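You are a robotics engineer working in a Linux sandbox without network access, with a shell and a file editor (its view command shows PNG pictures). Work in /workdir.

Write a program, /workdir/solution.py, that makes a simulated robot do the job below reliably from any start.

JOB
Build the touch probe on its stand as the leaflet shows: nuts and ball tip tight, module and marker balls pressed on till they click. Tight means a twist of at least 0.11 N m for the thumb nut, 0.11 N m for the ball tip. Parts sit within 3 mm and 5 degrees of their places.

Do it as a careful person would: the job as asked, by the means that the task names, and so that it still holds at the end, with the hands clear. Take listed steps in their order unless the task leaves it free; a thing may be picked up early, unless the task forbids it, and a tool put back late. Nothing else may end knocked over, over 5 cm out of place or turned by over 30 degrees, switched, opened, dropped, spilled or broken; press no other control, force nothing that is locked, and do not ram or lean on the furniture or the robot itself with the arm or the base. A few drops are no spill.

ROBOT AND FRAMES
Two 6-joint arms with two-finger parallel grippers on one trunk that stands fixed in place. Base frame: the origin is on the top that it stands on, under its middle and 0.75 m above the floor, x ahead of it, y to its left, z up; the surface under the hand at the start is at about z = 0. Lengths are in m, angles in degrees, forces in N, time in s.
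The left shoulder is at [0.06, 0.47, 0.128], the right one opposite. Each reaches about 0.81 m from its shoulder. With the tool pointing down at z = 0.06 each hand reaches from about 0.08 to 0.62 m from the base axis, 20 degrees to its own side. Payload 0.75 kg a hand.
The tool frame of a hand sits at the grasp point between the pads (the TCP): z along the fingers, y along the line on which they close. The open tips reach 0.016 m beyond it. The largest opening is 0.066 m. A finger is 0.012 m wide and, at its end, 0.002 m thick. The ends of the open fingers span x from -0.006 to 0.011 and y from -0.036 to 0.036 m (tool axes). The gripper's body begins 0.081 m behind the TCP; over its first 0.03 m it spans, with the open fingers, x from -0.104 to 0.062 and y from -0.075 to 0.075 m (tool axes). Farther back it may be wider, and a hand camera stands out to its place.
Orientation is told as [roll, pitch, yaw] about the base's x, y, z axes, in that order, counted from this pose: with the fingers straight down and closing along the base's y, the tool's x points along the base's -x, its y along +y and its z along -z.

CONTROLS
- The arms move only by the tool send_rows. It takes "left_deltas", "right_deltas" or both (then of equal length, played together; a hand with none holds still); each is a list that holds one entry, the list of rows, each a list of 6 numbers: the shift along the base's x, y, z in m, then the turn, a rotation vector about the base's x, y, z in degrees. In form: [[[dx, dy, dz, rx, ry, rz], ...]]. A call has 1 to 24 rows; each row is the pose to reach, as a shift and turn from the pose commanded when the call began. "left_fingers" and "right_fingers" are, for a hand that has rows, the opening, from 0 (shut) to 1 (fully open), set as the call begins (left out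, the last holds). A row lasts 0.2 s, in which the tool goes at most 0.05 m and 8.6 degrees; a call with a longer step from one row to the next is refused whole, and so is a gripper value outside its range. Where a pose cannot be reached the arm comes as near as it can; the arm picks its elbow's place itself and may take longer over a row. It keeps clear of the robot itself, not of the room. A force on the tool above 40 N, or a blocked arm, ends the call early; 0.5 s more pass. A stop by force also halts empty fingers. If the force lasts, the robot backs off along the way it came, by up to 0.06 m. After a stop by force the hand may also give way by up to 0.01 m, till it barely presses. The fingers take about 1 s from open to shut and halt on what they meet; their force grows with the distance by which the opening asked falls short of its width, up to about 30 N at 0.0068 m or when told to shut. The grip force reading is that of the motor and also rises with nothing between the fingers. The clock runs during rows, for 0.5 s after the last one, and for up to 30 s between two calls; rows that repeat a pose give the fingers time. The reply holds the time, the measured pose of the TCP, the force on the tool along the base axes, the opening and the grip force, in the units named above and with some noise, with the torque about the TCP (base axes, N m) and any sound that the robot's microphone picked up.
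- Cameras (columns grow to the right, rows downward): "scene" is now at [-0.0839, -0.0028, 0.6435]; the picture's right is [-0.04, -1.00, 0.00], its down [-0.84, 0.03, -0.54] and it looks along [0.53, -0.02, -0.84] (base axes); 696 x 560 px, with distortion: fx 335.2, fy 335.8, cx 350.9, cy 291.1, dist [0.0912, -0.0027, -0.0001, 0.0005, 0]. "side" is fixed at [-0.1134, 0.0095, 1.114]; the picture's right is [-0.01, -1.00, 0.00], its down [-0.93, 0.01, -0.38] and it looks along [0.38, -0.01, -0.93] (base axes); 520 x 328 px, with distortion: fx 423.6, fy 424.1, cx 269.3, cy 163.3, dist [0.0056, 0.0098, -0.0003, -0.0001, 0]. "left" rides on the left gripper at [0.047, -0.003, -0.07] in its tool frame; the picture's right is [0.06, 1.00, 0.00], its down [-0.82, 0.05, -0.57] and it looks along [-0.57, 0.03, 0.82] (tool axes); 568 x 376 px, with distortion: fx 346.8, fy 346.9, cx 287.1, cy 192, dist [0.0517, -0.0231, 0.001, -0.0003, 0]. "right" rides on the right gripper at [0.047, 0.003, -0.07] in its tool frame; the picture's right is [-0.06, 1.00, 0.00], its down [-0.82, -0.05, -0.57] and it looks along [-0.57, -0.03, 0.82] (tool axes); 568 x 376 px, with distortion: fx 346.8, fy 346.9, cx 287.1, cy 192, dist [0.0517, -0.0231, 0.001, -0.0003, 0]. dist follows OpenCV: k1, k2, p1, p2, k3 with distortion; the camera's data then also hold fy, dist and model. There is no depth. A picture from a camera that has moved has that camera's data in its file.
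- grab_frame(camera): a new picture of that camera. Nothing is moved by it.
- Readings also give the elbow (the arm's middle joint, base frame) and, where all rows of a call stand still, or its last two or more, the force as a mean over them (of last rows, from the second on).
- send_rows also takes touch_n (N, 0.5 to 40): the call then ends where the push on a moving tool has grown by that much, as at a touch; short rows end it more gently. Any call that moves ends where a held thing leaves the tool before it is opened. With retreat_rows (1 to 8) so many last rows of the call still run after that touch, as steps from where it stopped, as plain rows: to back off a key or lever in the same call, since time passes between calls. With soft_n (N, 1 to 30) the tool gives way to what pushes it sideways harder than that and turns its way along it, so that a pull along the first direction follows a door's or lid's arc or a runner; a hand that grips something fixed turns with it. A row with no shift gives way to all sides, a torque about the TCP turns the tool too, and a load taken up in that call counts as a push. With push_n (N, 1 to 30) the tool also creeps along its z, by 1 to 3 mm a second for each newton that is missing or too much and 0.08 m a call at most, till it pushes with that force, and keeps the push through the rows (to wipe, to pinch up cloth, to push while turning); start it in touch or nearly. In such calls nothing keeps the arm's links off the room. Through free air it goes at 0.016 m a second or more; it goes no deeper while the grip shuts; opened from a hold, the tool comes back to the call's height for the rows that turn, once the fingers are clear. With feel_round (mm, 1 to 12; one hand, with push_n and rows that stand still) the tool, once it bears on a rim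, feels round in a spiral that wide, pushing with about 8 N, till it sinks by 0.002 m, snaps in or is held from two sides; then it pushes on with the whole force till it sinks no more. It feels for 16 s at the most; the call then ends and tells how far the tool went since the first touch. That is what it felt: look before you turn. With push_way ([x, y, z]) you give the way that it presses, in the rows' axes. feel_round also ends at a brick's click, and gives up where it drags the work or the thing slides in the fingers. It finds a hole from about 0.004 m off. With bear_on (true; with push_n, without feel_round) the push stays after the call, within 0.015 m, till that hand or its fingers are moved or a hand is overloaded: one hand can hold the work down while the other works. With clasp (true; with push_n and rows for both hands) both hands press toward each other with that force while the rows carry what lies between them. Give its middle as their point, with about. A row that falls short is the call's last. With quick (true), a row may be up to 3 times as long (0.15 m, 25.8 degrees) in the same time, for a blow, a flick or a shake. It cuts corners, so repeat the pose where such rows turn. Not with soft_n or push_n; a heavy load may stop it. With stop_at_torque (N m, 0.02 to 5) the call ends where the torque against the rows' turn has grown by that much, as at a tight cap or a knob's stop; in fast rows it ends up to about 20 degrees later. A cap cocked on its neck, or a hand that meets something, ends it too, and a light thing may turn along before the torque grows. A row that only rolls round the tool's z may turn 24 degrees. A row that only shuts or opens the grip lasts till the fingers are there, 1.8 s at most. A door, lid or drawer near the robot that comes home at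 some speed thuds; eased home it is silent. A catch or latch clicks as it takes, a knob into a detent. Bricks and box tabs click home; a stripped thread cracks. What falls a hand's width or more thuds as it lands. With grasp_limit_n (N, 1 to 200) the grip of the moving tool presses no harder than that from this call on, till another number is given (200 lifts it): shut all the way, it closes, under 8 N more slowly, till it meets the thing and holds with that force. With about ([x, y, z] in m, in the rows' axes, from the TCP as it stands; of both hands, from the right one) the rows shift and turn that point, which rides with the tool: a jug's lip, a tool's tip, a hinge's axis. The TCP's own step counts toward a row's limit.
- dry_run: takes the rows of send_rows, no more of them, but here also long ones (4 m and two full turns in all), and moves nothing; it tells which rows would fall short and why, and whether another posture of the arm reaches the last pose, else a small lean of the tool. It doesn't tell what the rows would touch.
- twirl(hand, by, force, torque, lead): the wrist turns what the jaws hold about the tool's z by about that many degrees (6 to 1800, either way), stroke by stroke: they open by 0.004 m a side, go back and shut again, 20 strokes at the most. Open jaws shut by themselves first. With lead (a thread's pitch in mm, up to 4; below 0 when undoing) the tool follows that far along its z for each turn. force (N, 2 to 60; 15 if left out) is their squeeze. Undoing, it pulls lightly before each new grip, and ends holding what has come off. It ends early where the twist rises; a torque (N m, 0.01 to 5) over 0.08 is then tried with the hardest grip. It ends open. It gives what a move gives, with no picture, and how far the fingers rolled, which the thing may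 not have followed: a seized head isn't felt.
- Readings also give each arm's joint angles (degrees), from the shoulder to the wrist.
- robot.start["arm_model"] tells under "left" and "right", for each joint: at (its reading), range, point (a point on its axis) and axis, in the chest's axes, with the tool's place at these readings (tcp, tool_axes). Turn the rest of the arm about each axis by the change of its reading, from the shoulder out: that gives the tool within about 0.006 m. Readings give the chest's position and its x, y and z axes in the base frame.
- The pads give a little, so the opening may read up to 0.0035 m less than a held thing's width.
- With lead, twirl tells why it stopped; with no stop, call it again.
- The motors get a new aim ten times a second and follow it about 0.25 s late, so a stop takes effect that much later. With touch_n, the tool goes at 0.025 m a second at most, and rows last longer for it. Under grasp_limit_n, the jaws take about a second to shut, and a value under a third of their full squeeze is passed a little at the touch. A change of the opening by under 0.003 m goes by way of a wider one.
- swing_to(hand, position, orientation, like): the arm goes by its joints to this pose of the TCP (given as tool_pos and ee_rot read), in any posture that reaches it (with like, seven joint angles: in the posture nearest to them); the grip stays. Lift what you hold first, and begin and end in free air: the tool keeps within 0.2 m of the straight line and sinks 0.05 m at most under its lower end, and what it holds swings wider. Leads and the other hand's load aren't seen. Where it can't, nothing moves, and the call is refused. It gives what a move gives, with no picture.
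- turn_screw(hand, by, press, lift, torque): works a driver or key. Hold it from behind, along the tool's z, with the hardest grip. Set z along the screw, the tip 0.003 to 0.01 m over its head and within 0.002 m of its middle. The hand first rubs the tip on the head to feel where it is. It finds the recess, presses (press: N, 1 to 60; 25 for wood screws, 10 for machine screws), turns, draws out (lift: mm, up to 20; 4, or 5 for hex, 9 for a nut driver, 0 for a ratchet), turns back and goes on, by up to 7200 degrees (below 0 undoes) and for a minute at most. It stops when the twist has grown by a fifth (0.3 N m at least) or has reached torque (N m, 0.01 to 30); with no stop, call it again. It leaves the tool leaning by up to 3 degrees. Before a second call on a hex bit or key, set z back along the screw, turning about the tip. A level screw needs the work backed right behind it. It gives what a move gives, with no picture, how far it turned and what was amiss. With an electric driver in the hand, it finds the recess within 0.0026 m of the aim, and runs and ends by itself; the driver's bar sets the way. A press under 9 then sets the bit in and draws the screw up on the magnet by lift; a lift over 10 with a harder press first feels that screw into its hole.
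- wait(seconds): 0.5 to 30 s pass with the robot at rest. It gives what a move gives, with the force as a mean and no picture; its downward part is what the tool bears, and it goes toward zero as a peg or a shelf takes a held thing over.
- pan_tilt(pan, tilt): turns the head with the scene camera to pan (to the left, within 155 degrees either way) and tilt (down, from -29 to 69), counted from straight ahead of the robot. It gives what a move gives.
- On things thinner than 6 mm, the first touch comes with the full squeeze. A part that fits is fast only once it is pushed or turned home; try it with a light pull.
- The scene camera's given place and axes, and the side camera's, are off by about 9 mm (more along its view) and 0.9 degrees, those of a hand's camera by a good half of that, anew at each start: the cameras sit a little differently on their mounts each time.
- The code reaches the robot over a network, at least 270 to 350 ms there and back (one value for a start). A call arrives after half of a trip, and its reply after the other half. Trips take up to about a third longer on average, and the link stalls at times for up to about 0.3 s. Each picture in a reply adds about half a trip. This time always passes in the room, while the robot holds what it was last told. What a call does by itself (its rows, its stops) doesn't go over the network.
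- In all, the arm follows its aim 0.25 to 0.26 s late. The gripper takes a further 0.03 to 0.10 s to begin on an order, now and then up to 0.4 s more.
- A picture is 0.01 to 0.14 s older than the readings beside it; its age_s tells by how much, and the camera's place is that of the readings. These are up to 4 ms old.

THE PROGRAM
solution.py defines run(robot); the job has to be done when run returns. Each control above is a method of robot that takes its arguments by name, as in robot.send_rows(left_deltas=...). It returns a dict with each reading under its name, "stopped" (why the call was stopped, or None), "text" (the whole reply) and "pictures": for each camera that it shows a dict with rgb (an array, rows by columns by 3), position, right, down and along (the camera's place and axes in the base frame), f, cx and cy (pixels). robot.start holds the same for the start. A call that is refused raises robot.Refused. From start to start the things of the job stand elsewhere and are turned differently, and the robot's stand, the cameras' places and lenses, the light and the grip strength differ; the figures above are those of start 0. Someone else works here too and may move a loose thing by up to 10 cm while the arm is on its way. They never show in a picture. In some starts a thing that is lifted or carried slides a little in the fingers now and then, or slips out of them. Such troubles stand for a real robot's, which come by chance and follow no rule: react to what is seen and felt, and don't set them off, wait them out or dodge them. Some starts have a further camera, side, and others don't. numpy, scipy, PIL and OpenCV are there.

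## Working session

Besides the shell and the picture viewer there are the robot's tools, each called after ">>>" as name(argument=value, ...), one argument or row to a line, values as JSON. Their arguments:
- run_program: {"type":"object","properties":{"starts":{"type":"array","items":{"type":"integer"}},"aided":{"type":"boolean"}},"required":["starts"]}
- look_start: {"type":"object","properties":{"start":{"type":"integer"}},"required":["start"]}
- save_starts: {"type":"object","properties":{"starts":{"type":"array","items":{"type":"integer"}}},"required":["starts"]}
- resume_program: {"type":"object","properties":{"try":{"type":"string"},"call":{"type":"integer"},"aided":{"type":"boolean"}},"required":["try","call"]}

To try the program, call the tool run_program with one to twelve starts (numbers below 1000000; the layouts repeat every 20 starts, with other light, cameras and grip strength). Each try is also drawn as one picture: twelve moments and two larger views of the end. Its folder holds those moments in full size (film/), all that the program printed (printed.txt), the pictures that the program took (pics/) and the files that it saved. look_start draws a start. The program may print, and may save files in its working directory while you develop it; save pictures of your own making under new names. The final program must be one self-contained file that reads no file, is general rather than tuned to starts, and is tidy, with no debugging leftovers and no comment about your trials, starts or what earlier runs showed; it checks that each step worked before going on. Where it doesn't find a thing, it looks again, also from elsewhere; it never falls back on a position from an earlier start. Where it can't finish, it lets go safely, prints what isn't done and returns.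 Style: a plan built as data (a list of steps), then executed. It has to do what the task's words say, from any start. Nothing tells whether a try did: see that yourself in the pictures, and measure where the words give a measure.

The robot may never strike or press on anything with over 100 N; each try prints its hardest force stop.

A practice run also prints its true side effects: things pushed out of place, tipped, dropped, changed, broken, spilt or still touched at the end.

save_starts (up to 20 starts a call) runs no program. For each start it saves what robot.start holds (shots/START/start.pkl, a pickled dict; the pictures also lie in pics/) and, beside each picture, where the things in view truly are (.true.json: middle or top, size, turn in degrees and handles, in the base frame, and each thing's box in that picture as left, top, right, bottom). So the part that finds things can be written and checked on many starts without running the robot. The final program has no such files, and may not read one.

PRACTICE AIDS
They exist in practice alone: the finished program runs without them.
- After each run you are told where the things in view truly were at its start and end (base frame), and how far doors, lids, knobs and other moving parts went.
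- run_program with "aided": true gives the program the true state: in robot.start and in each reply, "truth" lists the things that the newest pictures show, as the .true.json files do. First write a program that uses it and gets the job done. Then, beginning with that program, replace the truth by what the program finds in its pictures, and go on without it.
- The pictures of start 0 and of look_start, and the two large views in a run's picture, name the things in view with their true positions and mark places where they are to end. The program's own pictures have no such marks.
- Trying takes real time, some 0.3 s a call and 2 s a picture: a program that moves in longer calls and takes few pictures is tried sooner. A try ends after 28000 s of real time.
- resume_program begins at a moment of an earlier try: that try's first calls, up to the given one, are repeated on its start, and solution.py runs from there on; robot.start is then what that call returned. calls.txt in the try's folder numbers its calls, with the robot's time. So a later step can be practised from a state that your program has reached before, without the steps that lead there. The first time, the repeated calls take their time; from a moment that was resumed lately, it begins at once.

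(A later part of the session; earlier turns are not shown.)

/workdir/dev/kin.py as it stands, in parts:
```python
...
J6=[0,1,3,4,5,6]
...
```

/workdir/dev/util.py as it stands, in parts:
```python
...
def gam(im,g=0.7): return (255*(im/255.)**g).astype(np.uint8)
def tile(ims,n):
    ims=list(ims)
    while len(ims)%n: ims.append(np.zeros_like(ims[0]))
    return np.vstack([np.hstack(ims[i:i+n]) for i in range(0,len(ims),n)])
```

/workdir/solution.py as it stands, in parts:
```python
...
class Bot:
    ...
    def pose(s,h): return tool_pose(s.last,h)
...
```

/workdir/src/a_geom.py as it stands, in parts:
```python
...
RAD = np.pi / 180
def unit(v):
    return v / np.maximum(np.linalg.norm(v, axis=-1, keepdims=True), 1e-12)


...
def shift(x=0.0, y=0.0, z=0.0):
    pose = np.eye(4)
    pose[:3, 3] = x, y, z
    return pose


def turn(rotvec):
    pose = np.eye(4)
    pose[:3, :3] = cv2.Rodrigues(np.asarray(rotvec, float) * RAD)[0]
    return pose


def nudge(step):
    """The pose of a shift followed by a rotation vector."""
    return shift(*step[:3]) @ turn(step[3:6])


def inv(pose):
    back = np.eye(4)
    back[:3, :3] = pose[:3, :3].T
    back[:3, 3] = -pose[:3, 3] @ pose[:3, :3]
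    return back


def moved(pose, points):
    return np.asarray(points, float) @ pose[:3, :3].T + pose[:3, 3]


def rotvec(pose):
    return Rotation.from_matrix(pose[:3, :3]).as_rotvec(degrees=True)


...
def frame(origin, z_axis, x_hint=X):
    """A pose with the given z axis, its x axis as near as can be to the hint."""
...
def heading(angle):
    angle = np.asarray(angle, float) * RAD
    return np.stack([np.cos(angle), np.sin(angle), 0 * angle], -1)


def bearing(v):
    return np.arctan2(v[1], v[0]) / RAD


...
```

View /workdir/tmp/a.png

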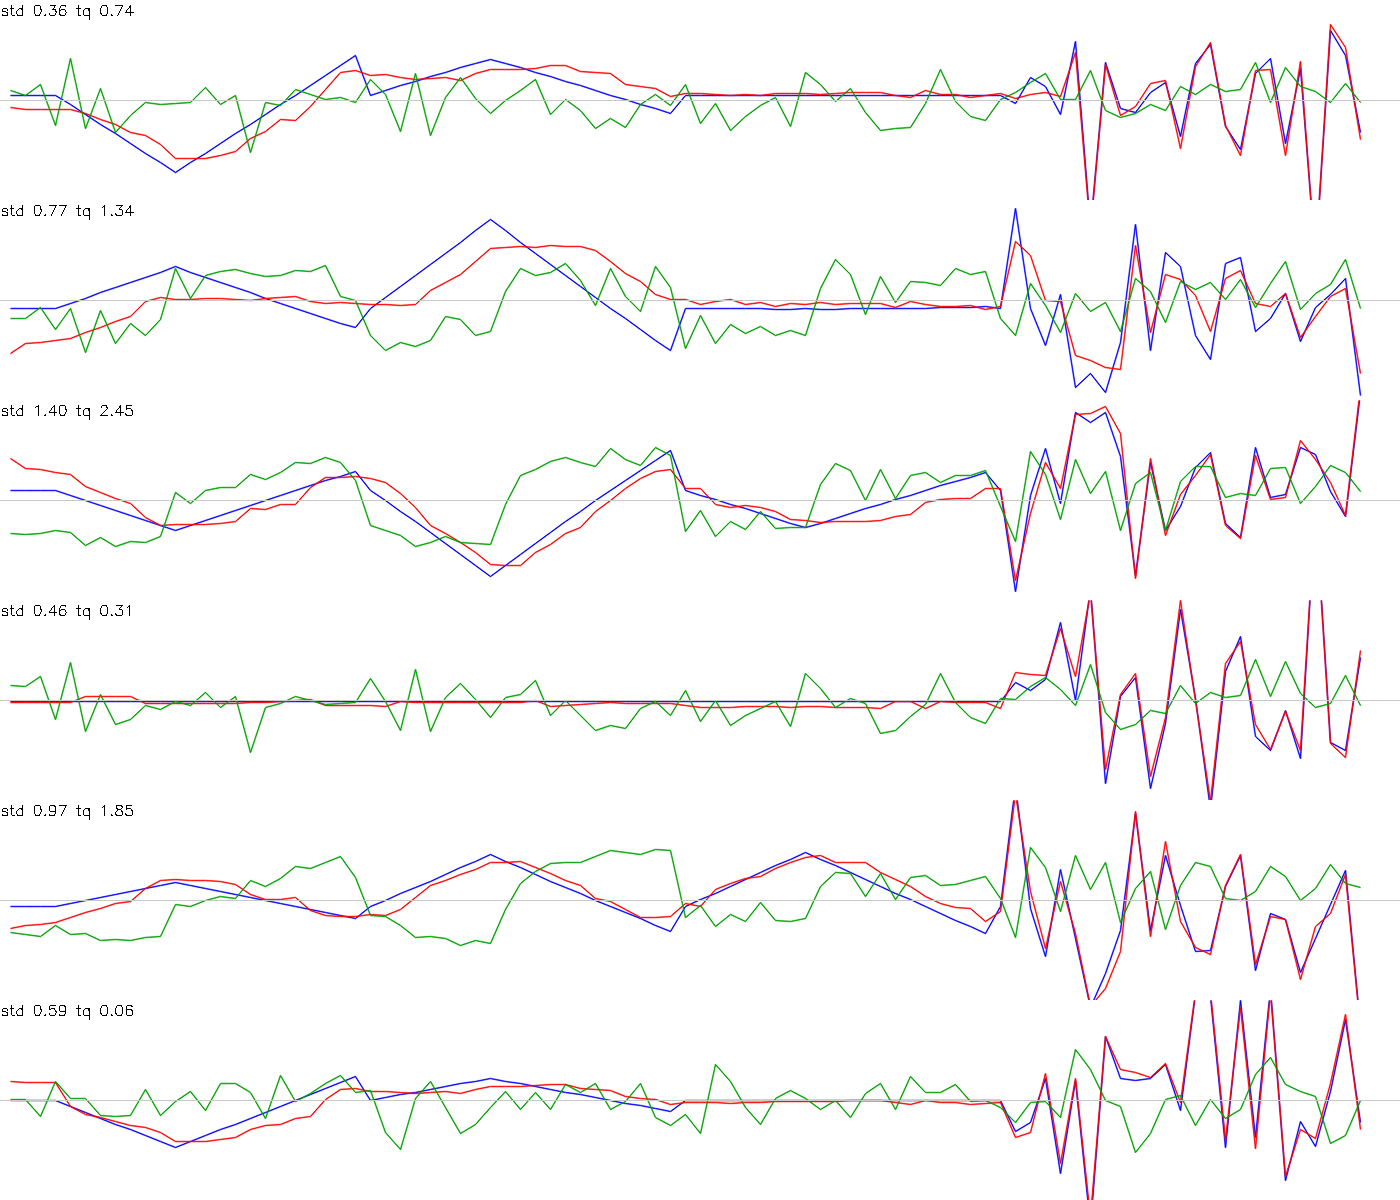

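```bash
cd /workdir
cat > src/b_solids.py <<'EOF'
from a_geom import *

# ---------------------------------------------------------------- solids
# A solid is convex. It has bounding planes, for hiding and for clearance, and it gives
# points and tangents on the edges that an eye at a given place would see.


def line_points(start, end, count):
    share = (np.arange(count)[:, None] + 0.5) / count
    return start + share * (end - start), np.tile(unit(end - start), (count, 1))


def circle_points(centre, radius, count, axes=np.eye(3)):
    ring = heading(np.arange(count) * 360 / count)
    return centre + radius * ring @ axes.T, np.cross(Z, ring) @ axes.T


def joined(edges):
    if not edges:
        return np.zeros((0, 3)), np.zeros((0, 3))
    return np.concatenate([e[0] for e in edges]), np.concatenate([e[1] for e in edges])


def samples(length):
    """How many points stand for an edge of this length."""
    return int(np.clip(round(2.2 * length ** 0.75), 2, 110))


class Cone:
    """An upright cylinder or truncated cone."""

    def __init__(self, radius, low, high, top_radius=None, at=(0, 0), rims=(0, 1), colour=None):
        self.radii = radius, radius if top_radius is None else top_radius
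        self.ends = np.array([[at[0], at[1], low], [at[0], at[1], high]], float)
        self.rims, self.colour = rims, colour
        self.slope = (self.radii[0] - self.radii[1]) / (high - low)
        around = heading(np.arange(0, 360, 10))
        self.corners = np.concatenate([end + r * around for end, r in zip(self.ends, self.radii)])
        normals = unit(around + self.slope * Z)
        offsets = -np.sum(normals * (self.ends[0] + 0.996 * radius * around), 1)
        self.planes = np.r_[np.c_[normals, offsets], [[0, 0, -1, low], [0, 0, 1, -high]]]

    def edges(self, eye):
        found = [circle_points(self.ends[i], self.radii[i], samples(6.3 * self.radii[i])) for i in self.rims]
        sight = eye - self.ends[0]
        graze = (self.radii[0] - self.slope * sight[2]) / max(np.hypot(*sight[:2]), 1e-6)
        if abs(graze) < 1:
            for side in (-1, 1):
                out = heading(bearing(sight) + side * np.arccos(graze) / RAD)
                start, end = (centre + r * out for centre, r in zip(self.ends, self.radii))
                found.append(line_points(start, end, samples(np.linalg.norm(end - start))))
        return joined(found)


class Ball:
    def __init__(self, radius, height, colour=None):
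        self.radius, self.centre, self.colour = radius, height * Z, colour
        level = np.linspace(-1, 1, 150)[:, None]
        normals = heading(137.5 * np.arange(150)) * np.sqrt(1 - level ** 2) + level * Z
        self.corners = self.centre + radius * normals
        self.planes = np.c_[normals, -normals @ self.centre - 0.98 * radius]

    def edges(self, eye):
        sight = eye - self.centre
        share = self.radius ** 2 / (sight @ sight)
        return circle_points(self.centre + share * sight, self.radius * np.sqrt(max(1 - share, 0)),
                             samples(6.3 * self.radius), frame((0, 0, 0), sight)[:3, :3])


class Prism:
    """An upright prism on a convex outline that runs anticlockwise."""

    def __init__(self, outline, low, high, sides=None, colour=None):
        self.foot, self.top = (np.c_[np.asarray(outline)[:, :2], np.full(len(outline), z)] for z in (low, high))
        self.sides, self.colour = sides, colour
        self.corners = np.r_[self.foot, self.top]
        normals = unit(np.cross(np.roll(self.foot, -1, 0) - self.foot, Z))
        self.planes = np.r_[np.c_[normals, -np.sum(normals * self.foot, 1)], [[0, 0, -1, low], [0, 0, 1, -high]]]
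        lines = [(ring[i], ring[(i + 1) % len(ring)]) for ring in (self.foot, self.top)
                 for i in sides or range(len(ring))]
        if not sides:
            lines += zip(self.foot, self.top)
        self.lines = joined([line_points(a, b, samples(np.linalg.norm(b - a))) for a, b in lines])

    def edges(self, eye):
        return self.lines


def oblong(length, width, at=(0, 0), angle=0):
    corners = np.array([[-1, -1, 0], [1, -1, 0], [1, 1, 0], [-1, 1, 0]]) * [length / 2, width / 2, 0]
    return moved(turn(angle * Z), corners + [at[0], at[1], 0])


def hexagon(flats, angle=0):
    return heading(np.arange(6) * 60 + angle) * flats / 3 ** 0.5


def rim(radius, height, at=(0, 0)):
    return circle_points(np.array([at[0], at[1], height], float), radius, samples(6.3 * radius))


def border(outline, height):
    ring = np.c_[outline[:, :2], np.full(len(outline), height)]
    return joined([line_points(a, b, samples(np.linalg.norm(b - a))) for a, b in zip(ring, np.roll(ring, -1, 0))])


class Shape:
    """A rigid thing: solids, and marks on them such as the rims of holes."""

    def __init__(self, solids, marks=()):
        self.solids, self.marks = list(solids), list(marks)
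        self.corners = np.concatenate([solid.corners for solid in self.solids])
        self.height = self.corners[:, 2].max()
        self.radius = np.hypot(*self.corners[:, :2].T).max()
        self.middle = Z * (self.height + self.corners[:, 2].min()) / 2
        self.size = np.linalg.norm(self.corners - self.middle, axis=1).max()

    def all_edges(self, eye):
        return joined([solid.edges(eye) for solid in self.solids] + self.marks)

    def hides(self, eye, points, margin=-0.08):
        """Which of the points the shape, grown by the margin, hides from the eye."""
        hidden = np.zeros(len(points), bool)
        for solid in self.solids:
            outside = solid.planes[:, :3] @ eye + solid.planes[:, 3] - margin
            rate = (points - eye) @ solid.planes[:, :3].T + 1e-9
            cross = -outside / rate
            enter = np.where(rate < 0, cross, 0).max(1)
            leave = np.where(rate > 0, cross, 1).min(1)
            hidden |= np.maximum(enter, 0) < np.minimum(leave, 1)
        return hidden

    def distance(self, points):
        """A lower bound of each point's distance from the shape; below zero inside it."""
        return np.min([(points @ s.planes[:, :3].T + s.planes[:, 3]).max(-1) for s in self.solids], 0)
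EOF
cat > dev/calib.py <<'EOF'
import sys; sys.path.insert(0,'/workdir/dev'); sys.path.insert(0,'/workdir/src')
from kin import *
from b_solids import *
from util import gam,tile
np.set_printoptions(precision=2,suppress=True,linewidth=220)
class Pic:
    def __init__(s,p):
        s.p=p; s.rgb=p['rgb']; s.im=cv2.GaussianBlur(p['rgb'].astype(np.float32),(0,0),0.6)
        s.pose=shift(*(np.array(p['position'])*1000)); s.pose[:3,:3]=Rotation.from_matrix(np.array([p['right'],p['down'],p['along']]).T).as_matrix()
        s.mask=np.ones(s.rgb.shape[:2],np.uint8)
    def proj(s,Xc):
        p=s.p;x=Xc[...,0]/Xc[...,2];y=Xc[...,1]/Xc[...,2];r=x*x+y*y;k1,k2,p1,p2,k3=p['dist']
        f=1+k1*r+k2*r*r
        return np.stack([p['f']*(x*f+2*p1*x*y+p2*(r+2*x*x))+p['cx'],p['fy']*(y*f+p1*(r+2*y*y)+2*p2*x*y)+p['cy']],-1)
    def measure(s,uv,n,reach,thr=2.0):
        k=np.arange(-int(reach*2)-2,int(reach*2)+3)*0.5; t=np.c_[-n[:,1],n[:,0]]
        prof=0
        for a in (-1.2,0,1.2):
            g=(uv[:,None]+n[:,None]*k[None,:,None]+a*t[:,None]).astype(np.float32)
            prof=prof+cv2.remap(s.im,g[...,0],g[...,1],cv2.INTER_CUBIC)/3
        g=np.linalg.norm(prof[:,2:]-prof[:,:-2],axis=2)/3**.5; k=k[1:-1]
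        pk=(g[:,1:-1]>=g[:,:-2])&(g[:,1:-1]>g[:,2:])&(g[:,1:-1]>thr)
        sc=pk*np.sqrt(g[:,1:-1])*np.exp(-k[1:-1]**2/reach**2)
        i=sc.argmax(1)+1; r=np.arange(len(i))
        a,b,c=g[r,i-1],g[r,i],g[r,i+1]
        return k[i]+0.25*(a-c)/np.minimum(a-2*b+c,-1e-6), (sc.max(1)>0)*b*b/(b*b+16)
    def usable(s,uv):
        h,w=s.mask.shape; u=np.round(uv).astype(int)
        ok=(u[:,0]>2)&(u[:,0]<w-3)&(u[:,1]>2)&(u[:,1]<h-3)
        ok[ok]=s.mask[u[ok,1],u[ok,0]]>0
        return ok
def sample(pic,shape,T):
    eye=inv(T)[:3,3]; P,D=shape.all_edges(eye)
    uv=pic.proj(moved(T,P)); t=pic.proj(moved(T,P+0.1*D))-uv
    ok=pic.usable(uv)&~shape.hides(eye,P)
    t=unit(t)
    return P,uv,np.c_[-t[:,1],t[:,0]],ok
def joint_fit(pics,Ts,build,dims,free,reaches=(6,4,3,2,2,1.5,1.5),sig=(50,50,50,20,20,20),dsig=3):
    """per-view pose (camera<-object) and shared dims"""
    import b_solids
    dims=dict(dims); Ts=list(Ts); T0=list(Ts); sig=np.array(sig,float); d0=dict(dims)
    orig=b_solids.samples
    for reach in reaches:
        n=len(pics)*6+len(free); H=np.zeros((n,n)); g=np.zeros(n); rms=[]
        for i,(pic,T) in enumerate(zip(pics,Ts)):
            rec=[]
            b_solids.samples=lambda l:(rec.append(orig(l)),rec[-1])[1]
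            sh=build(**dims); P,uv,nn,ok=sample(pic,sh,T)
            e,w=pic.measure(uv[ok],nn[ok],reach); w=w/(1+(e/(reach/4))**2)**2/0.3**2
            J=[np.sum((pic.proj(moved(T@nudge(v*0.01),P))-uv)*nn,1)[ok]/0.01 for v in np.eye(6)]
            for f in free:
                it=iter(rec); b_solids.samples=lambda l:next(it)
                P2=build(**{**dims,f:dims[f]+0.01}).all_edges(inv(T)[:3,3])[0]
                J.append(np.sum((pic.proj(moved(T,P2))-uv)*nn,1)[ok]/0.01)
            b_solids.samples=orig
            J=np.array(J).T; idx=np.r_[6*i:6*i+6,len(pics)*6:n]
            H[np.ix_(idx,idx)]+=J.T@(J*w[:,None]); g[idx]+=J.T@(w*e)
            D=inv(T)@T0[i]; H[idx[:6],idx[:6]]+=1/sig**2; g[idx[:6]]+=np.r_[D[:3,3],rotvec(D)]/sig**2
            rms.append((np.median(np.abs(e[w>0])) if (w>0).any() else 9,np.mean((np.abs(e)<0.7)&(w>0))))
        for j,f in enumerate(free): H[6*len(pics)+j,6*len(pics)+j]+=1/dsig**2; g[6*len(pics)+j]+=(d0[f]-dims[f])/dsig**2
        x=np.linalg.solve(H,g)
        Ts=[T@nudge(x[6*i:6*i+6]) for i,T in enumerate(Ts)]
        for j,f in enumerate(free): dims[f]=round(float(dims[f]+x[len(pics)*6+j]),2)
    return Ts,dims,np.array(rms)
def orient(pic,sg=1.2,floor=3):
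    im=cv2.GaussianBlur(pic.rgb.astype(np.float32),(0,0),sg)
    gx=cv2.Sobel(im,-1,1,0)/8;gy=cv2.Sobel(im,-1,0,1)/8
    a=(gx*gx).mean(2);b=(gy*gy).mean(2);c=(gx*gy).mean(2); d=a+b+floor**2
    return np.dstack([(a-b)/d,2*c/d])*pic.mask[...,None]
def search(pic,shape,Ts,W=40,O=None):
    O=orient(pic) if O is None else O
    O=np.pad(O,((W,W),(W,W),(0,0))); best=(-1,None)
    for T in Ts:
        P,uv,n,ok=sample(pic,shape,T); acc=np.zeros((2*W+1,2*W+1),np.float32)
        for (u,v),(a,b) in zip(np.round(uv[ok]).astype(int),n[ok]):
            acc+=O[v:v+2*W+1,u:u+2*W+1]@np.array([a*a-b*b,2*a*b],np.float32)
        acc/=ok.sum()+10
        v,u=np.unravel_index(acc.argmax(),acc.shape)
        if acc.max()>best[0]:
            z=moved(T,shape.middle)[2]
            best=(acc.max(),shift((u-W)*z/347,(v-W)*z/347,0)@T)
    return best
def overlay(pic,shape,T,zoom=2,crop=None,g=0.7):
    P,uv,n,ok=sample(pic,shape,T)
    im=cv2.resize(gam(pic.rgb[:,:,::-1],g),None,fx=zoom,fy=zoom,interpolation=cv2.INTER_CUBIC)
    for u in uv[ok]: cv2.circle(im,tuple(np.round(((u+0.5)*zoom-0.5)*16).astype(int)),10,(255,0,255),-1,cv2.LINE_AA,4)
    if crop:
        c=pic.proj(moved(T,shape.middle))*zoom
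        im=cv2.getRectSubPix(im,(crop,crop),(float(round(c[0]))+.5,float(round(c[1]))+.5))
    return im
def rough_mask(pic):
    cv2.fillPoly(pic.mask,[np.array([(0,160),(195,105),(200,160),(130,376),(0,376)]),np.array([(568,135),(400,95),(390,170),(470,376),(568,376)])],0)
EOF
cat > tmp/t.py <<'EOF'
import sys; sys.path.insert(0,'dev')
from calib import *
def build(a,zb,zf0,rf,R,rs,zs,sl,sw,z0):
    zf=35
    return Shape([Prism(oblong(a,a),z0,zb),Cone(rf,zf0,zf)]+[Cone(rs,zf,zs,at=R*heading(k)) for k in (0,120,240)],[border(oblong(sw,sl),zf)])
dims=dict(a=130,zb=10,zf0=27,rf=48,R=36,rs=3,zs=85,sl=19,sw=10,z0=0)
S=[s for s in pickle.load(open('runs/004_start0/data.pkl','rb'))['shots'] if s['tag']=='stand']
pics=[Pic(s) for s in S]; Ts=[]
for p in pics:
    rough_mask(p)
    sc,T=search(p,build(**dims),[turn(Z*r)@inv(p.pose)@shift(280,0,z) for r in (-6,-3,0,3,6) for z in(-8,0,8)],O=orient(p,2.,2)); Ts.append(T)
Ts,dims,r=joint_fit(pics,Ts,build,dims,[k for k in dims if k!='rf'],reaches=(10,10,8,8,6,6,4,4,3,3,2,2,2))
print(dims,r.T)
cv2.imwrite('tmp/a.png',tile([overlay(pics[i],build(**dims),Ts[i],2,520) for i in (0,1,2,9,11,12)],3))
EOF
python3 tmp/t.py
```

```text
{'a': 131.35, 'zb': 10.33, 'zf0': 25.49, 'rf': 48, 'R': 36.1, 'rs': 2.8, 'zs': 82.83, 'sl': 19.13, 'sw': 9.19, 'z0': 4.45} [[0.22 0.25 0.36 0.21 0.31 0.27 0.24 0.29 0.2  0.21 0.28 0.57 0.23 0.26 0.21 0.22 0.26 0.16]
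 [0.87 0.72 0.58 0.84 0.73 0.83 0.82 0.86 0.85 0.91 0.7  0.48 0.9  0.83 0.83 0.88 0.9  0.88]]
```

View /workdir/tmp/a.png

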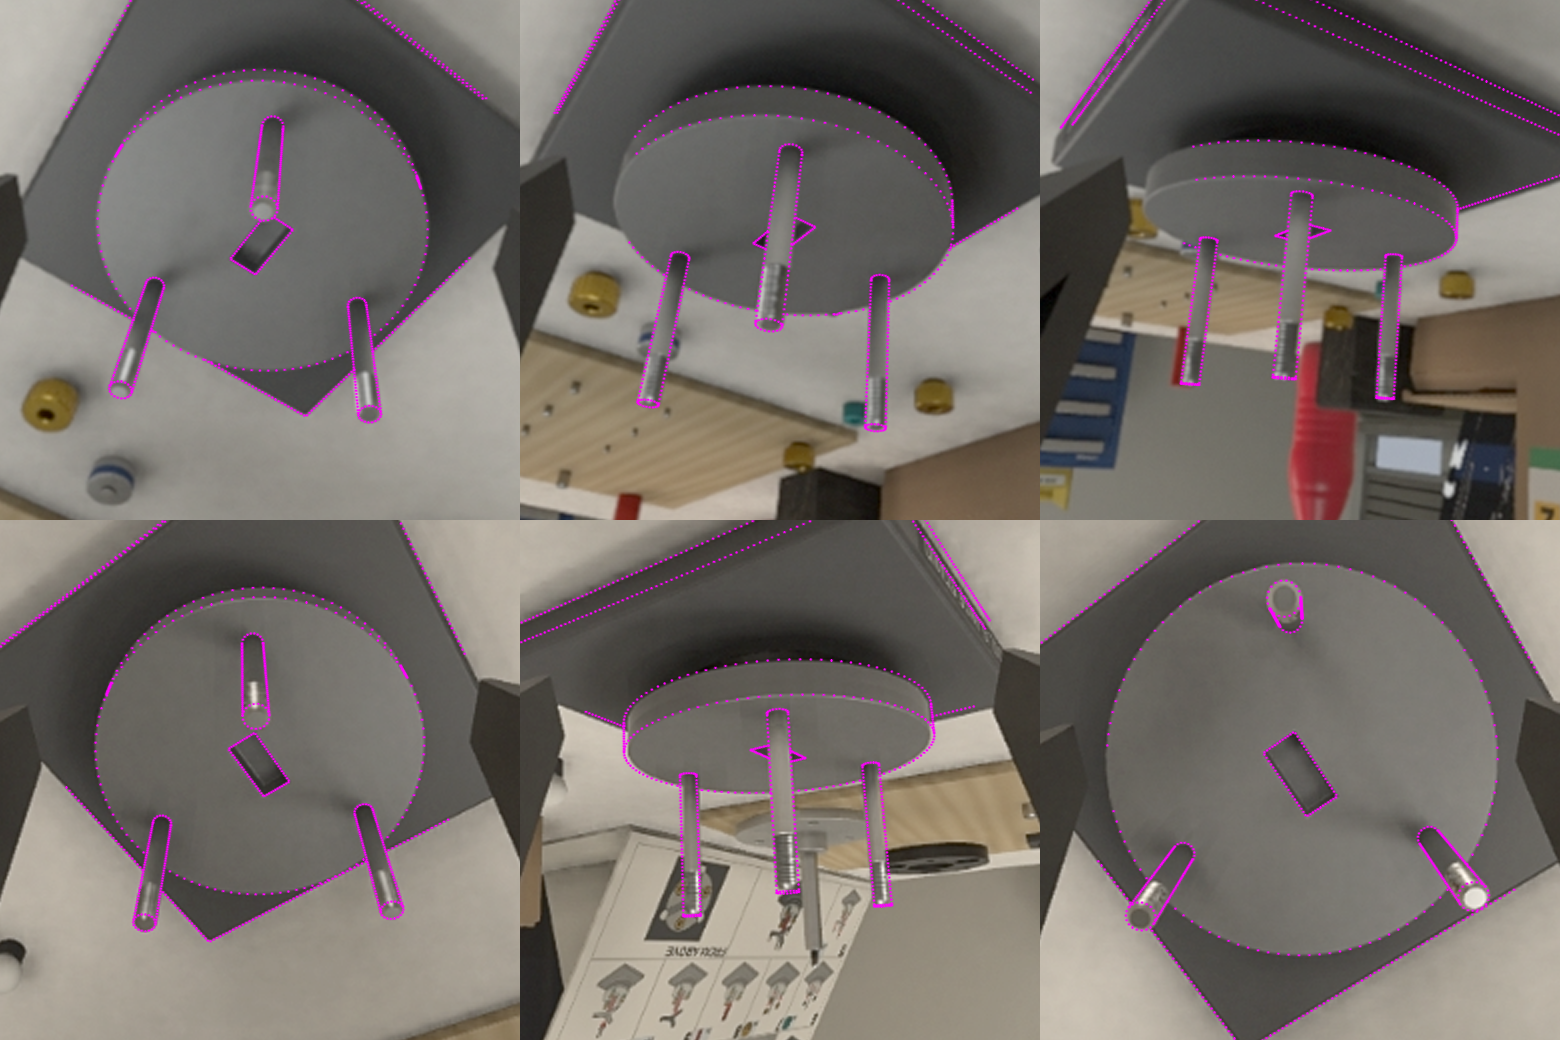

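```bash
cd /workdir && cat > tmp/t.py <<'EOF'
import sys; sys.path.insert(0,'dev')
from calib import *
def build(a,zb,zf0,rf,R,rs,zs,sl,sw,z0,rt):
    zf=36
    return Shape([Prism(oblong(a,a),z0,zb),Cone(rf,zf0,zf)]+[Cone(rs,zf,zs-1,at=R*heading(k),rims=(0,)) for k in (0,120,240)],[border(oblong(sw,sl),zf)]+[rim(rt,zs,R*heading(k)) for k in (0,120,240)])
dims=dict(a=130,zb=12,zf0=26,rf=48,R=36,rs=3,zs=84,sl=19,sw=9.2,z0=0,rt=2.2)
pics=[];Ts=[]
for run,c in (('004_start0',(280,0)),('005_start1',(358,-42)),('005_start2',(343,-42))):
  for s in pickle.load(open(f'runs/{run}/data.pkl','rb'))['shots']:
    if s['tag']!='stand': continue
    p=Pic(s); p.run=run
    rough_mask(p)
    sc,T=search(p,build(**dims),[turn(Z*r)@inv(p.pose)@shift(*c,z) for r in (-6,-3,0,3,6) for z in(-8,0,8)],W=50,O=orient(p,2.,2)); Ts.append(T); pics.append(p)
Ts,_,r=joint_fit(pics,Ts,build,dims,[],reaches=(10,10,8,8,6,6,4,4,3))
good=[i for i in range(len(pics)) if r[i,1]>0.5]; print(len(good),len(pics))
pics=[pics[i] for i in good];Ts=[Ts[i] for i in good]
Ts,dims,r=joint_fit(pics,Ts,build,dims,[k for k in dims if k!='R'],reaches=(4,4,3,3,2,2,2))
print(dims,r.T)
pickle.dump([(p.run,p.p['cam'],p.pose,p.p['state'],T,rr) for p,T,rr in zip(pics,Ts,r)],open('tmp/standposes.pkl','wb'))
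EOF
time python3 tmp/t.py; cat > tmp/t2.py <<'EOF'
import sys; sys.path.insert(0,'dev')
from calib import *
D=pickle.load(open('tmp/standposes.pkl','rb'))
for run,h,C,st,T,rr in D:
    if run=='005_start2': continue
    S=C@T
    print(run[-1],h[0],np.array(st[h+'_joint angles'])[J6].round(0),S[:3,3].round(1),rotvec(S).round(2),round(rr[1],2))
EOF
python3 tmp/t2.py
```

```text
45 90
{'a': 129.53, 'zb': 13.14, 'zf0': 26.51, 'rf': 47.84, 'R': 36, 'rs': 2.82, 'zs': 84.18, 'sl': 19.04, 'sw': 9.17, 'z0': 1.58, 'rt': 1.92} [[0.21 0.27 0.4  0.17 0.16 0.2  0.27 0.5  0.24 0.2  0.25 0.14 0.12 0.14 0.26 0.21 0.17 0.43 0.22 0.29 0.18 0.17 0.26 0.31 0.16 0.15 0.15 0.13 0.47 0.16 0.12 0.15 0.17 0.17 0.15 0.17 0.2  0.16 0.18 0.19 0.18 0.22 0.15
  0.18 0.18]
 [0.86 0.72 0.66 0.89 0.8  0.82 0.85 0.64 0.73 0.85 0.75 0.95 0.88 0.86 0.9  0.86 0.86 0.6  0.88 0.75 0.87 0.86 0.77 0.65 0.87 0.86 0.88 0.93 0.6  0.9  0.84 0.91 0.83 0.86 0.85 0.89 0.91 0.87 0.84 0.88 0.87 0.78 0.91
  0.9  0.89]]
0 l [65. 23. 74.  1. 82.  5.] [286.3  -6.8   1.1] [ 0.48 -2.13 -1.47] 0.86
0 l [ 66.   4. 112.  -2.  40.   8.] [280.5  -7.    4.5] [ 0.51 -2.37 -2.16] 0.72
0 l [ 69.  -4. 136. -41.   8.  48.] [270.1  -9.8   5.9] [ 0.08 -1.93 -2.99] 0.66
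0 l [ 64.  60.  15.   3. 124.   5.] [285.   -8.   -2.4] [ 0.18 -1.89 -0.47] 0.89
0 l [71. 22. 78. -4. 77. 51.] [287.2  -6.8   3.4] [ 0.1  -2.37 -1.69] 0.8
0 l [73. 30. 64. -6. 86. 93.] [287.9  -4.6   3.5] [-0.   -2.5  -1.52] 0.82
0 l [ 60.  21.  80.   5.  77. -41.] [283.4  -6.6  -1.1] [ 0.59 -2.32 -1.51] 0.85
0 l [ 57.  29.  66.   7.  87. -83.] [280.8  -4.5  -3.8] [ 0.36 -1.42 -1.71] 0.64
0 l [66. 10. 86.  0. 79.  5.] [287.6  -6.7   2.6] [ 0.51 -2.16 -1.4 ] 0.73
0 r [65. 24. 74.  1. 82.  5.] [276.1   5.  -10.8] [0.72 0.32 0.63] 0.85
0 r [ 67.   5. 112.  -3.  40.   8.] [280.    6.4  -8. ] [ 0.41 -0.04  0.15] 0.75
0 r [ 64.  59.  17.   2. 123.   5.] [275.6   1.7 -11.1] [0.79 0.63 0.93] 0.95
0 r [71. 22. 78. -4. 77. 52.] [278.7   4.6 -11. ] [0.31 0.34 0.6 ] 0.88
0 r [73. 30. 64. -7. 86. 93.] [280.    2.9 -11.9] [0.23 0.53 0.67] 0.86
0 r [ 60.  21.  80.   5.  76. -42.] [275.2   5.3  -9.6] [1.02 0.21 0.44] 0.9
0 r [ 57.  29.  66.   7.  86. -83.] [274.3   3.2  -9.1] [1.08 0.43 0.56] 0.86
0 r [66. 10. 86.  0. 78.  5.] [275.5   6.4  -9.9] [0.56 0.36 0.6 ] 0.86
1 l [ 59.   3. 128.  22.   5. -23.] [337.8 -55.8   7.7] [-0.93 -1.9   1.75] 0.6
1 r [ 60.  43.  39.   1.  97. 119.] [331.5 -42.7  -2.1] [2.2  2.06 4.15] 0.88
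1 r [  51.   46.   34.   -1.  101. -124.] [325.8 -55.    0.8] [1.82 0.15 4.24] 0.75
1 r [54. 17. 72.  0. 94. -6.] [313.6 -39.1   0.5] [1.52 1.63 3.92] 0.87
real	0m33.918s
user	0m33.084s
sys	0m0.730s
```

```bash
cd /workdir && cat > tmp/t2.py <<'EOF'
import sys; sys.path.insert(0,'dev')
from calib import *
S=pickle.load(open(f'runs/005_start1/data.pkl','rb'))['shots']
st=[s for s in S if s['tag']=='stand']
ims=[cv2.resize(gam(s['rgb'][:,:,::-1]),None,fx=.5,fy=.5,interpolation=cv2.INTER_AREA) for s in st[::3]]
a=tile(ims,6)
g=[s for s in S if s['tag']=='gripper']
b=tile([gam(s['rgb'][::-1,::-1,::-1],0.5)[:,71:497] for s in g],4)
f=[s for s in S if s['tag']=='fingers']
c=tile([gam(s['rgb'][:,:,::-1],0.5) for s in (f[6],f[8],f[9])],3)
cv2.imwrite('tmp/a.png',np.vstack([a,b,c]))
print([s['state'][s['cam']+'_opening'] for s in f])
EOF
python3 tmp/t2.py
```

```text
[0.0659, 0.0402, 0.0203, 0.0, 0.03, 0.0659, 0.0661, 0.0399, 0.0201, 0.0001, 0.0301, 0.0661]
```

View /workdir/tmp/a.png

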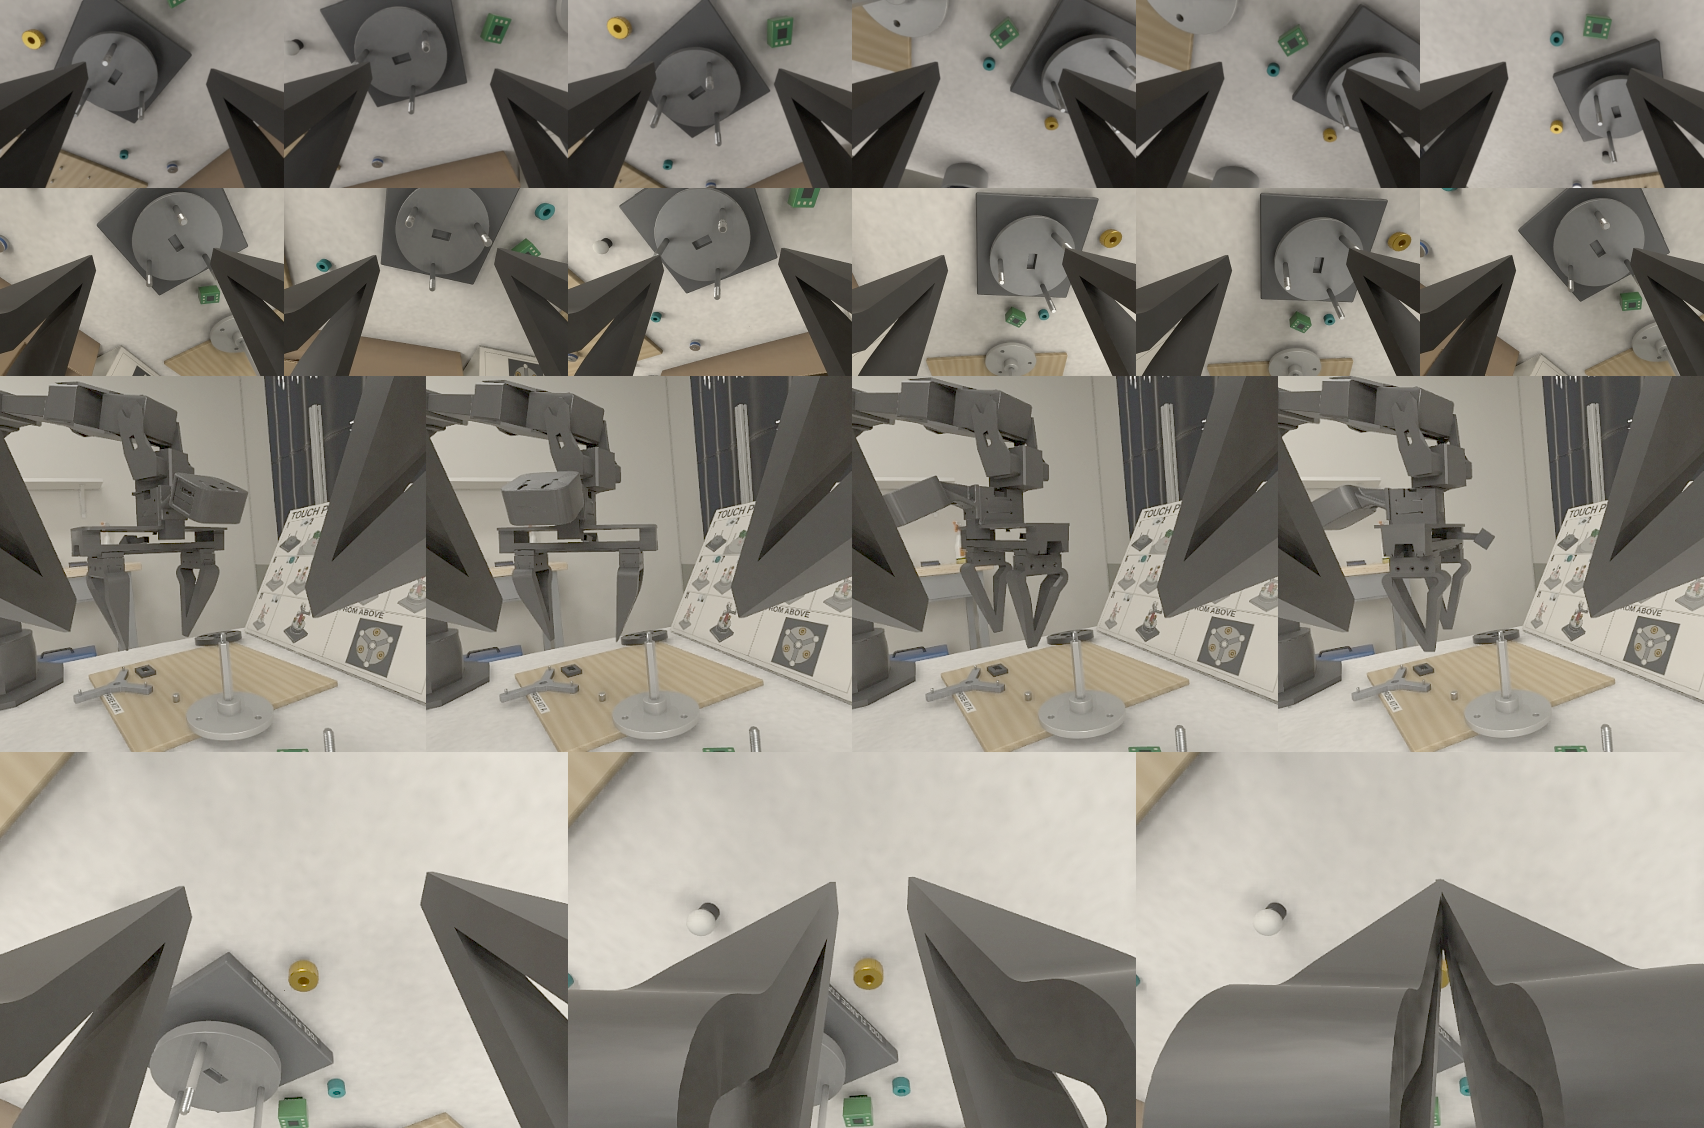

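```bash
cd /workdir && sed -i "s/(358,-42)/(326,-48)/; s/(343,-42)/(322,-45)/; s/W=50/W=70/; s/for r in (-6,-3,0,3,6) for z in(-8,0,8)/for r in (-8,-4,0,4,8) for z in(-15,-5,5,15)/" tmp/t.py && python3 tmp/t.py | head -2 | cut -c1-200; cat > tmp/t2.py <<'EOF'
import sys; sys.path.insert(0,'dev')
from calib import *
D=pickle.load(open('tmp/standposes.pkl','rb'))
for run,h,C,st,T,rr in D:
    if run=='004_start0' or rr[1]<.7: continue
    S=C@T
    print(run[-1],h[0],np.array(st[h+'_joint angles'])[J6].round(0),S[:3,3].round(1),rotvec(S).round(2),round(rr[1],2))
EOF
python3 tmp/t2.py
```

```text
83 90
{'a': 129.5, 'zb': 13.25, 'zf0': 26.5, 'rf': 47.84, 'R': 36, 'rs': 2.83, 'zs': 84.19, 'sl': 19.06, 'sw': 9.21, 'z0': 1.95, 'rt': 1.92} [[0.22 0.28 0.17 0.17 0.23 0.29 0.46 0.26 0.19 0.29 0.13 0.14 0.1
1 l [60. 43. 41.  1. 97. -0.] [330.3 -61.    3.9] [-2.   -0.59 -0.03] 0.82
1 l [ 63.  47.  33.   0. 100.  43.] [329.4 -61.1   3. ] [-2.23 -0.93 -0.03] 0.83
1 l [ 63.  56.  16.   0. 108.  59.] [329.6 -62.5   3.2] [-2.41 -1.03 -0.11] 0.82
1 l [ 63.  56.  15.  -0. 108.  62.] [329.8 -62.7   3.4] [-2.43 -1.01 -0.1 ] 0.81
1 l [64. 41. 47.  1. 94. 23.] [329.2 -60.8   3.7] [-2.14 -0.65  0.02] 0.88
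1 l [ 62.  34.  59.   1.  89. -19.] [330.1 -62.3   3.9] [-1.99 -0.59 -0.02] 0.81
1 l [ 59.  31.  63.   1.  89. -63.] [330.3 -63.6   4.1] [-1.75 -0.96 -0.04] 0.89
1 l [  56.   34.   59.    0.   91. -100.] [330.1 -63.7   3.9] [-1.86 -1.29 -0.02] 0.85
1 l [ 58.  30.  64.   1.  88. -57.] [330.2 -63.5   3.6] [-1.77 -0.8  -0.02] 0.88
1 l [ 59.  20.  68.   1.  94. -57.] [331.1 -65.4   5.4] [-1.23 -0.73 -0.1 ] 0.89
1 l [ 59.  28.  66.   1.  88. -57.] [330.3 -63.7   4.1] [-1.74 -0.81 -0.06] 0.87
1 l [ 59.  32.  63.   1.  87. -57.] [330.1 -63.3   3.5] [-1.81 -0.81 -0.04] 0.89
1 l [ 59.  30.  64.   1.  88. -57.] [330.4 -63.5   3.7] [-1.75 -0.85 -0.03] 0.87
1 r [54. 24. 73.  0. 83. -6.] [317.9 -42.2   0.2] [1.31 1.5  3.84] 0.86
1 r [ 53.   5. 112.   6.  40. -11.] [323.3 -44.3   2.5] [ 0.23 -0.15  2.71] 0.75
1 r [ 49.  -8. 140.  56.  10. -64.] [330.4 -48.5   2.4] [-0.49 -2.11  1.01] 0.79
1 r [58. 28. 67.  1. 87. 38.] [321.4 -39.   -1.1] [1.58 1.95 3.78] 0.94
1 r [60. 34. 56.  1. 90. 80.] [326.6 -39.4  -1.8] [1.96 2.08 3.97] 0.9
1 r [ 60.  43.  39.   1.  97. 119.] [331.5 -42.7  -2.2] [2.2  2.06 4.15] 0.89
1 r [60. 36. 55.  1. 91. 80.] [327.1 -39.6  -1.9] [1.99 2.17 3.89] 0.89
1 r [58. 30. 65.  1. 88. 38.] [321.7 -39.3  -1.3] [1.67 2.01 3.76] 0.9
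1 r [54. 28. 68.  0. 87. -5.] [317.9 -42.6   0.3] [1.38 1.76 3.79] 0.89
1 r [ 52.  30.  64.  -0.  89. -48.] [317.3 -47.1   0.7] [1.47 1.04 3.74] 0.87
1 r [ 51.  37.  51.  -1.  94. -90.] [320.6 -52.5   0.9] [1.63 0.71 4.05] 0.86
1 r [  51.   46.   34.   -1.  101. -124.] [325.  -54.9   0. ] [1.94 0.58 4.33] 0.82
1 r [ 52.  31.  63.  -0.  89. -49.] [317.6 -47.5   1. ] [1.54 1.12 3.75] 0.85
1 r [54. 28. 68.  0. 87. -6.] [318.1 -42.6   0.6] [1.36 1.83 3.8 ] 0.9
1 r [54. 17. 72.  0. 94. -6.] [313.6 -39.2   0.5] [1.48 1.64 3.93] 0.89
1 r [54. 26. 70.  0. 86. -6.] [317.5 -42.1   0.4] [1.4  1.71 3.84] 0.87
1 r [54. 29. 68.  0. 85. -6.] [318.8 -43.2   0.2] [1.33 1.72 3.76] 0.85
1 r [54. 28. 68.  0. 86. -6.] [318.1 -42.8   0.5] [1.35 1.78 3.78] 0.88
2 l [61. 40. 45.  1. 95.  1.] [323.5 -60.9  -5.2] [-2.67  1.88  2.1 ] 0.86
2 l [64. 43. 40.  0. 97. 44.] [321.1 -58.8  -7.7] [-2.64  1.95  1.99] 0.86
2 l [ 65.  55.  17.  -0. 108.  74.] [326.2 -68.4   2.9] [-4.27  0.96  1.19] 0.84
2 l [ 65.  58.  13.  -1. 110.  75.] [319.  -55.4 -18.5] [-0.58  2.74  1.17] 0.86
2 l [66. 42. 45.  0. 95. 36.] [321.3 -57.5  -8.1] [-2.53  2.08  2.28] 0.87
2 l [64. 34. 59.  1. 89. -6.] [323.9 -58.7  -6.3] [-2.4   1.87  2.53] 0.92
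2 l [ 61.  32.  62.   1.  89. -49.] [325.7 -62.2  -4.9] [-2.71  1.43  2.59] 0.86
2 l [ 58.  33.  58.   1.  91. -92.] [325.5 -65.2  -2.4] [-3.25  1.16  2.43] 0.79
2 l [ 58.  34.  59.   0.  91. -89.] [326.1 -64.4  -2.4] [-3.19  1.03  2.54] 0.8
2 l [ 61.  30.  65.   1.  88. -46.] [326.2 -62.2  -4.7] [-2.79  1.49  2.66] 0.84
2 l [ 61.  20.  68.   1.  94. -46.] [324.2 -65.8  -3.5] [-2.77  1.65  2.22] 0.88
2 l [ 61.  28.  66.   1.  87. -46.] [325.8 -63.1  -4.6] [-2.8   1.53  2.61] 0.86
2 l [ 61.  32.  63.   1.  86. -46.] [326.3 -61.9  -4.9] [-2.76  1.43  2.7 ] 0.86
2 l [ 61.  30.  64.   1.  88. -46.] [326.1 -62.5  -4.9] [-2.78  1.46  2.63] 0.86
2 r [56. 24. 74.  1. 84. -4.] [329.5 -48.5   0.5] [ 0.66 -1.86  1.53] 0.91
2 r [ 55.   3. 113.   4.  40.  -8.] [326.8 -47.6   0.6] [ 0.39 -2.2   1.76] 0.77
2 r [ 52.  -9. 141.  47.   9. -54.] [326.8 -50.6  -2.1] [-0.28 -2.78  1.09] 0.74
2 r [59. 26. 70.  1. 86. 39.] [327.8 -43.9   0.9] [ 0.74 -1.89  1.39] 0.83
2 r [61. 32. 59.  1. 89. 81.] [328.9 -39.2   0.2] [ 0.9  -1.71  1.34] 0.9
2 r [ 61.  40.  45.   1.  95. 120.] [332.1 -36.5  -0.3] [ 0.98 -1.55  1.15] 0.83
2 r [61. 34. 58.  1. 89. 81.] [328.4 -39.4   0.1] [ 0.93 -1.73  1.4 ] 0.85
2 r [60. 28. 68.  1. 87. 40.] [327.5 -44.    0.5] [ 0.78 -1.88  1.4 ] 0.85
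2 r [56. 26. 71.  1. 86. -4.] [329.6 -48.7   0.4] [ 0.63 -1.87  1.46] 0.89
2 r [ 53.  28.  67.   0.  88. -47.] [334.1 -51.   -1.1] [ 0.54 -2.02  1.38] 0.91
2 r [ 52.  35.  55.  -1.  93. -88.] [338.5 -50.   -2. ] [ 0.47 -2.14  1.23] 0.87
2 r [  53.   42.   42.   -1.   97. -122.] [340.9 -46.4  -2.3] [ 0.62 -2.09  1.22] 0.84
2 r [ 53.  29.  66.  -0.  88. -48.] [334.  -51.1  -1.3] [ 0.56 -2.1   1.39] 0.88
2 r [56. 26. 71.  1. 86. -4.] [329.6 -48.9   0.4] [ 0.65 -1.84  1.48] 0.87
2 r [56. 16. 74.  1. 93. -4.] [331.5 -48.2   1.3] [ 0.68 -1.84  1.26] 0.79
2 r [56. 25. 72.  1. 86. -4.] [329.8 -48.5   0.4] [ 0.65 -1.88  1.47] 0.91
2 r [56. 28. 70.  1. 84. -4.] [329.  -49.   -0.2] [ 0.64 -1.81  1.49] 0.9
2 r [56. 26. 71.  1. 86. -4.] [329.5 -48.8   0.1] [ 0.63 -1.82  1.49] 0.88
```

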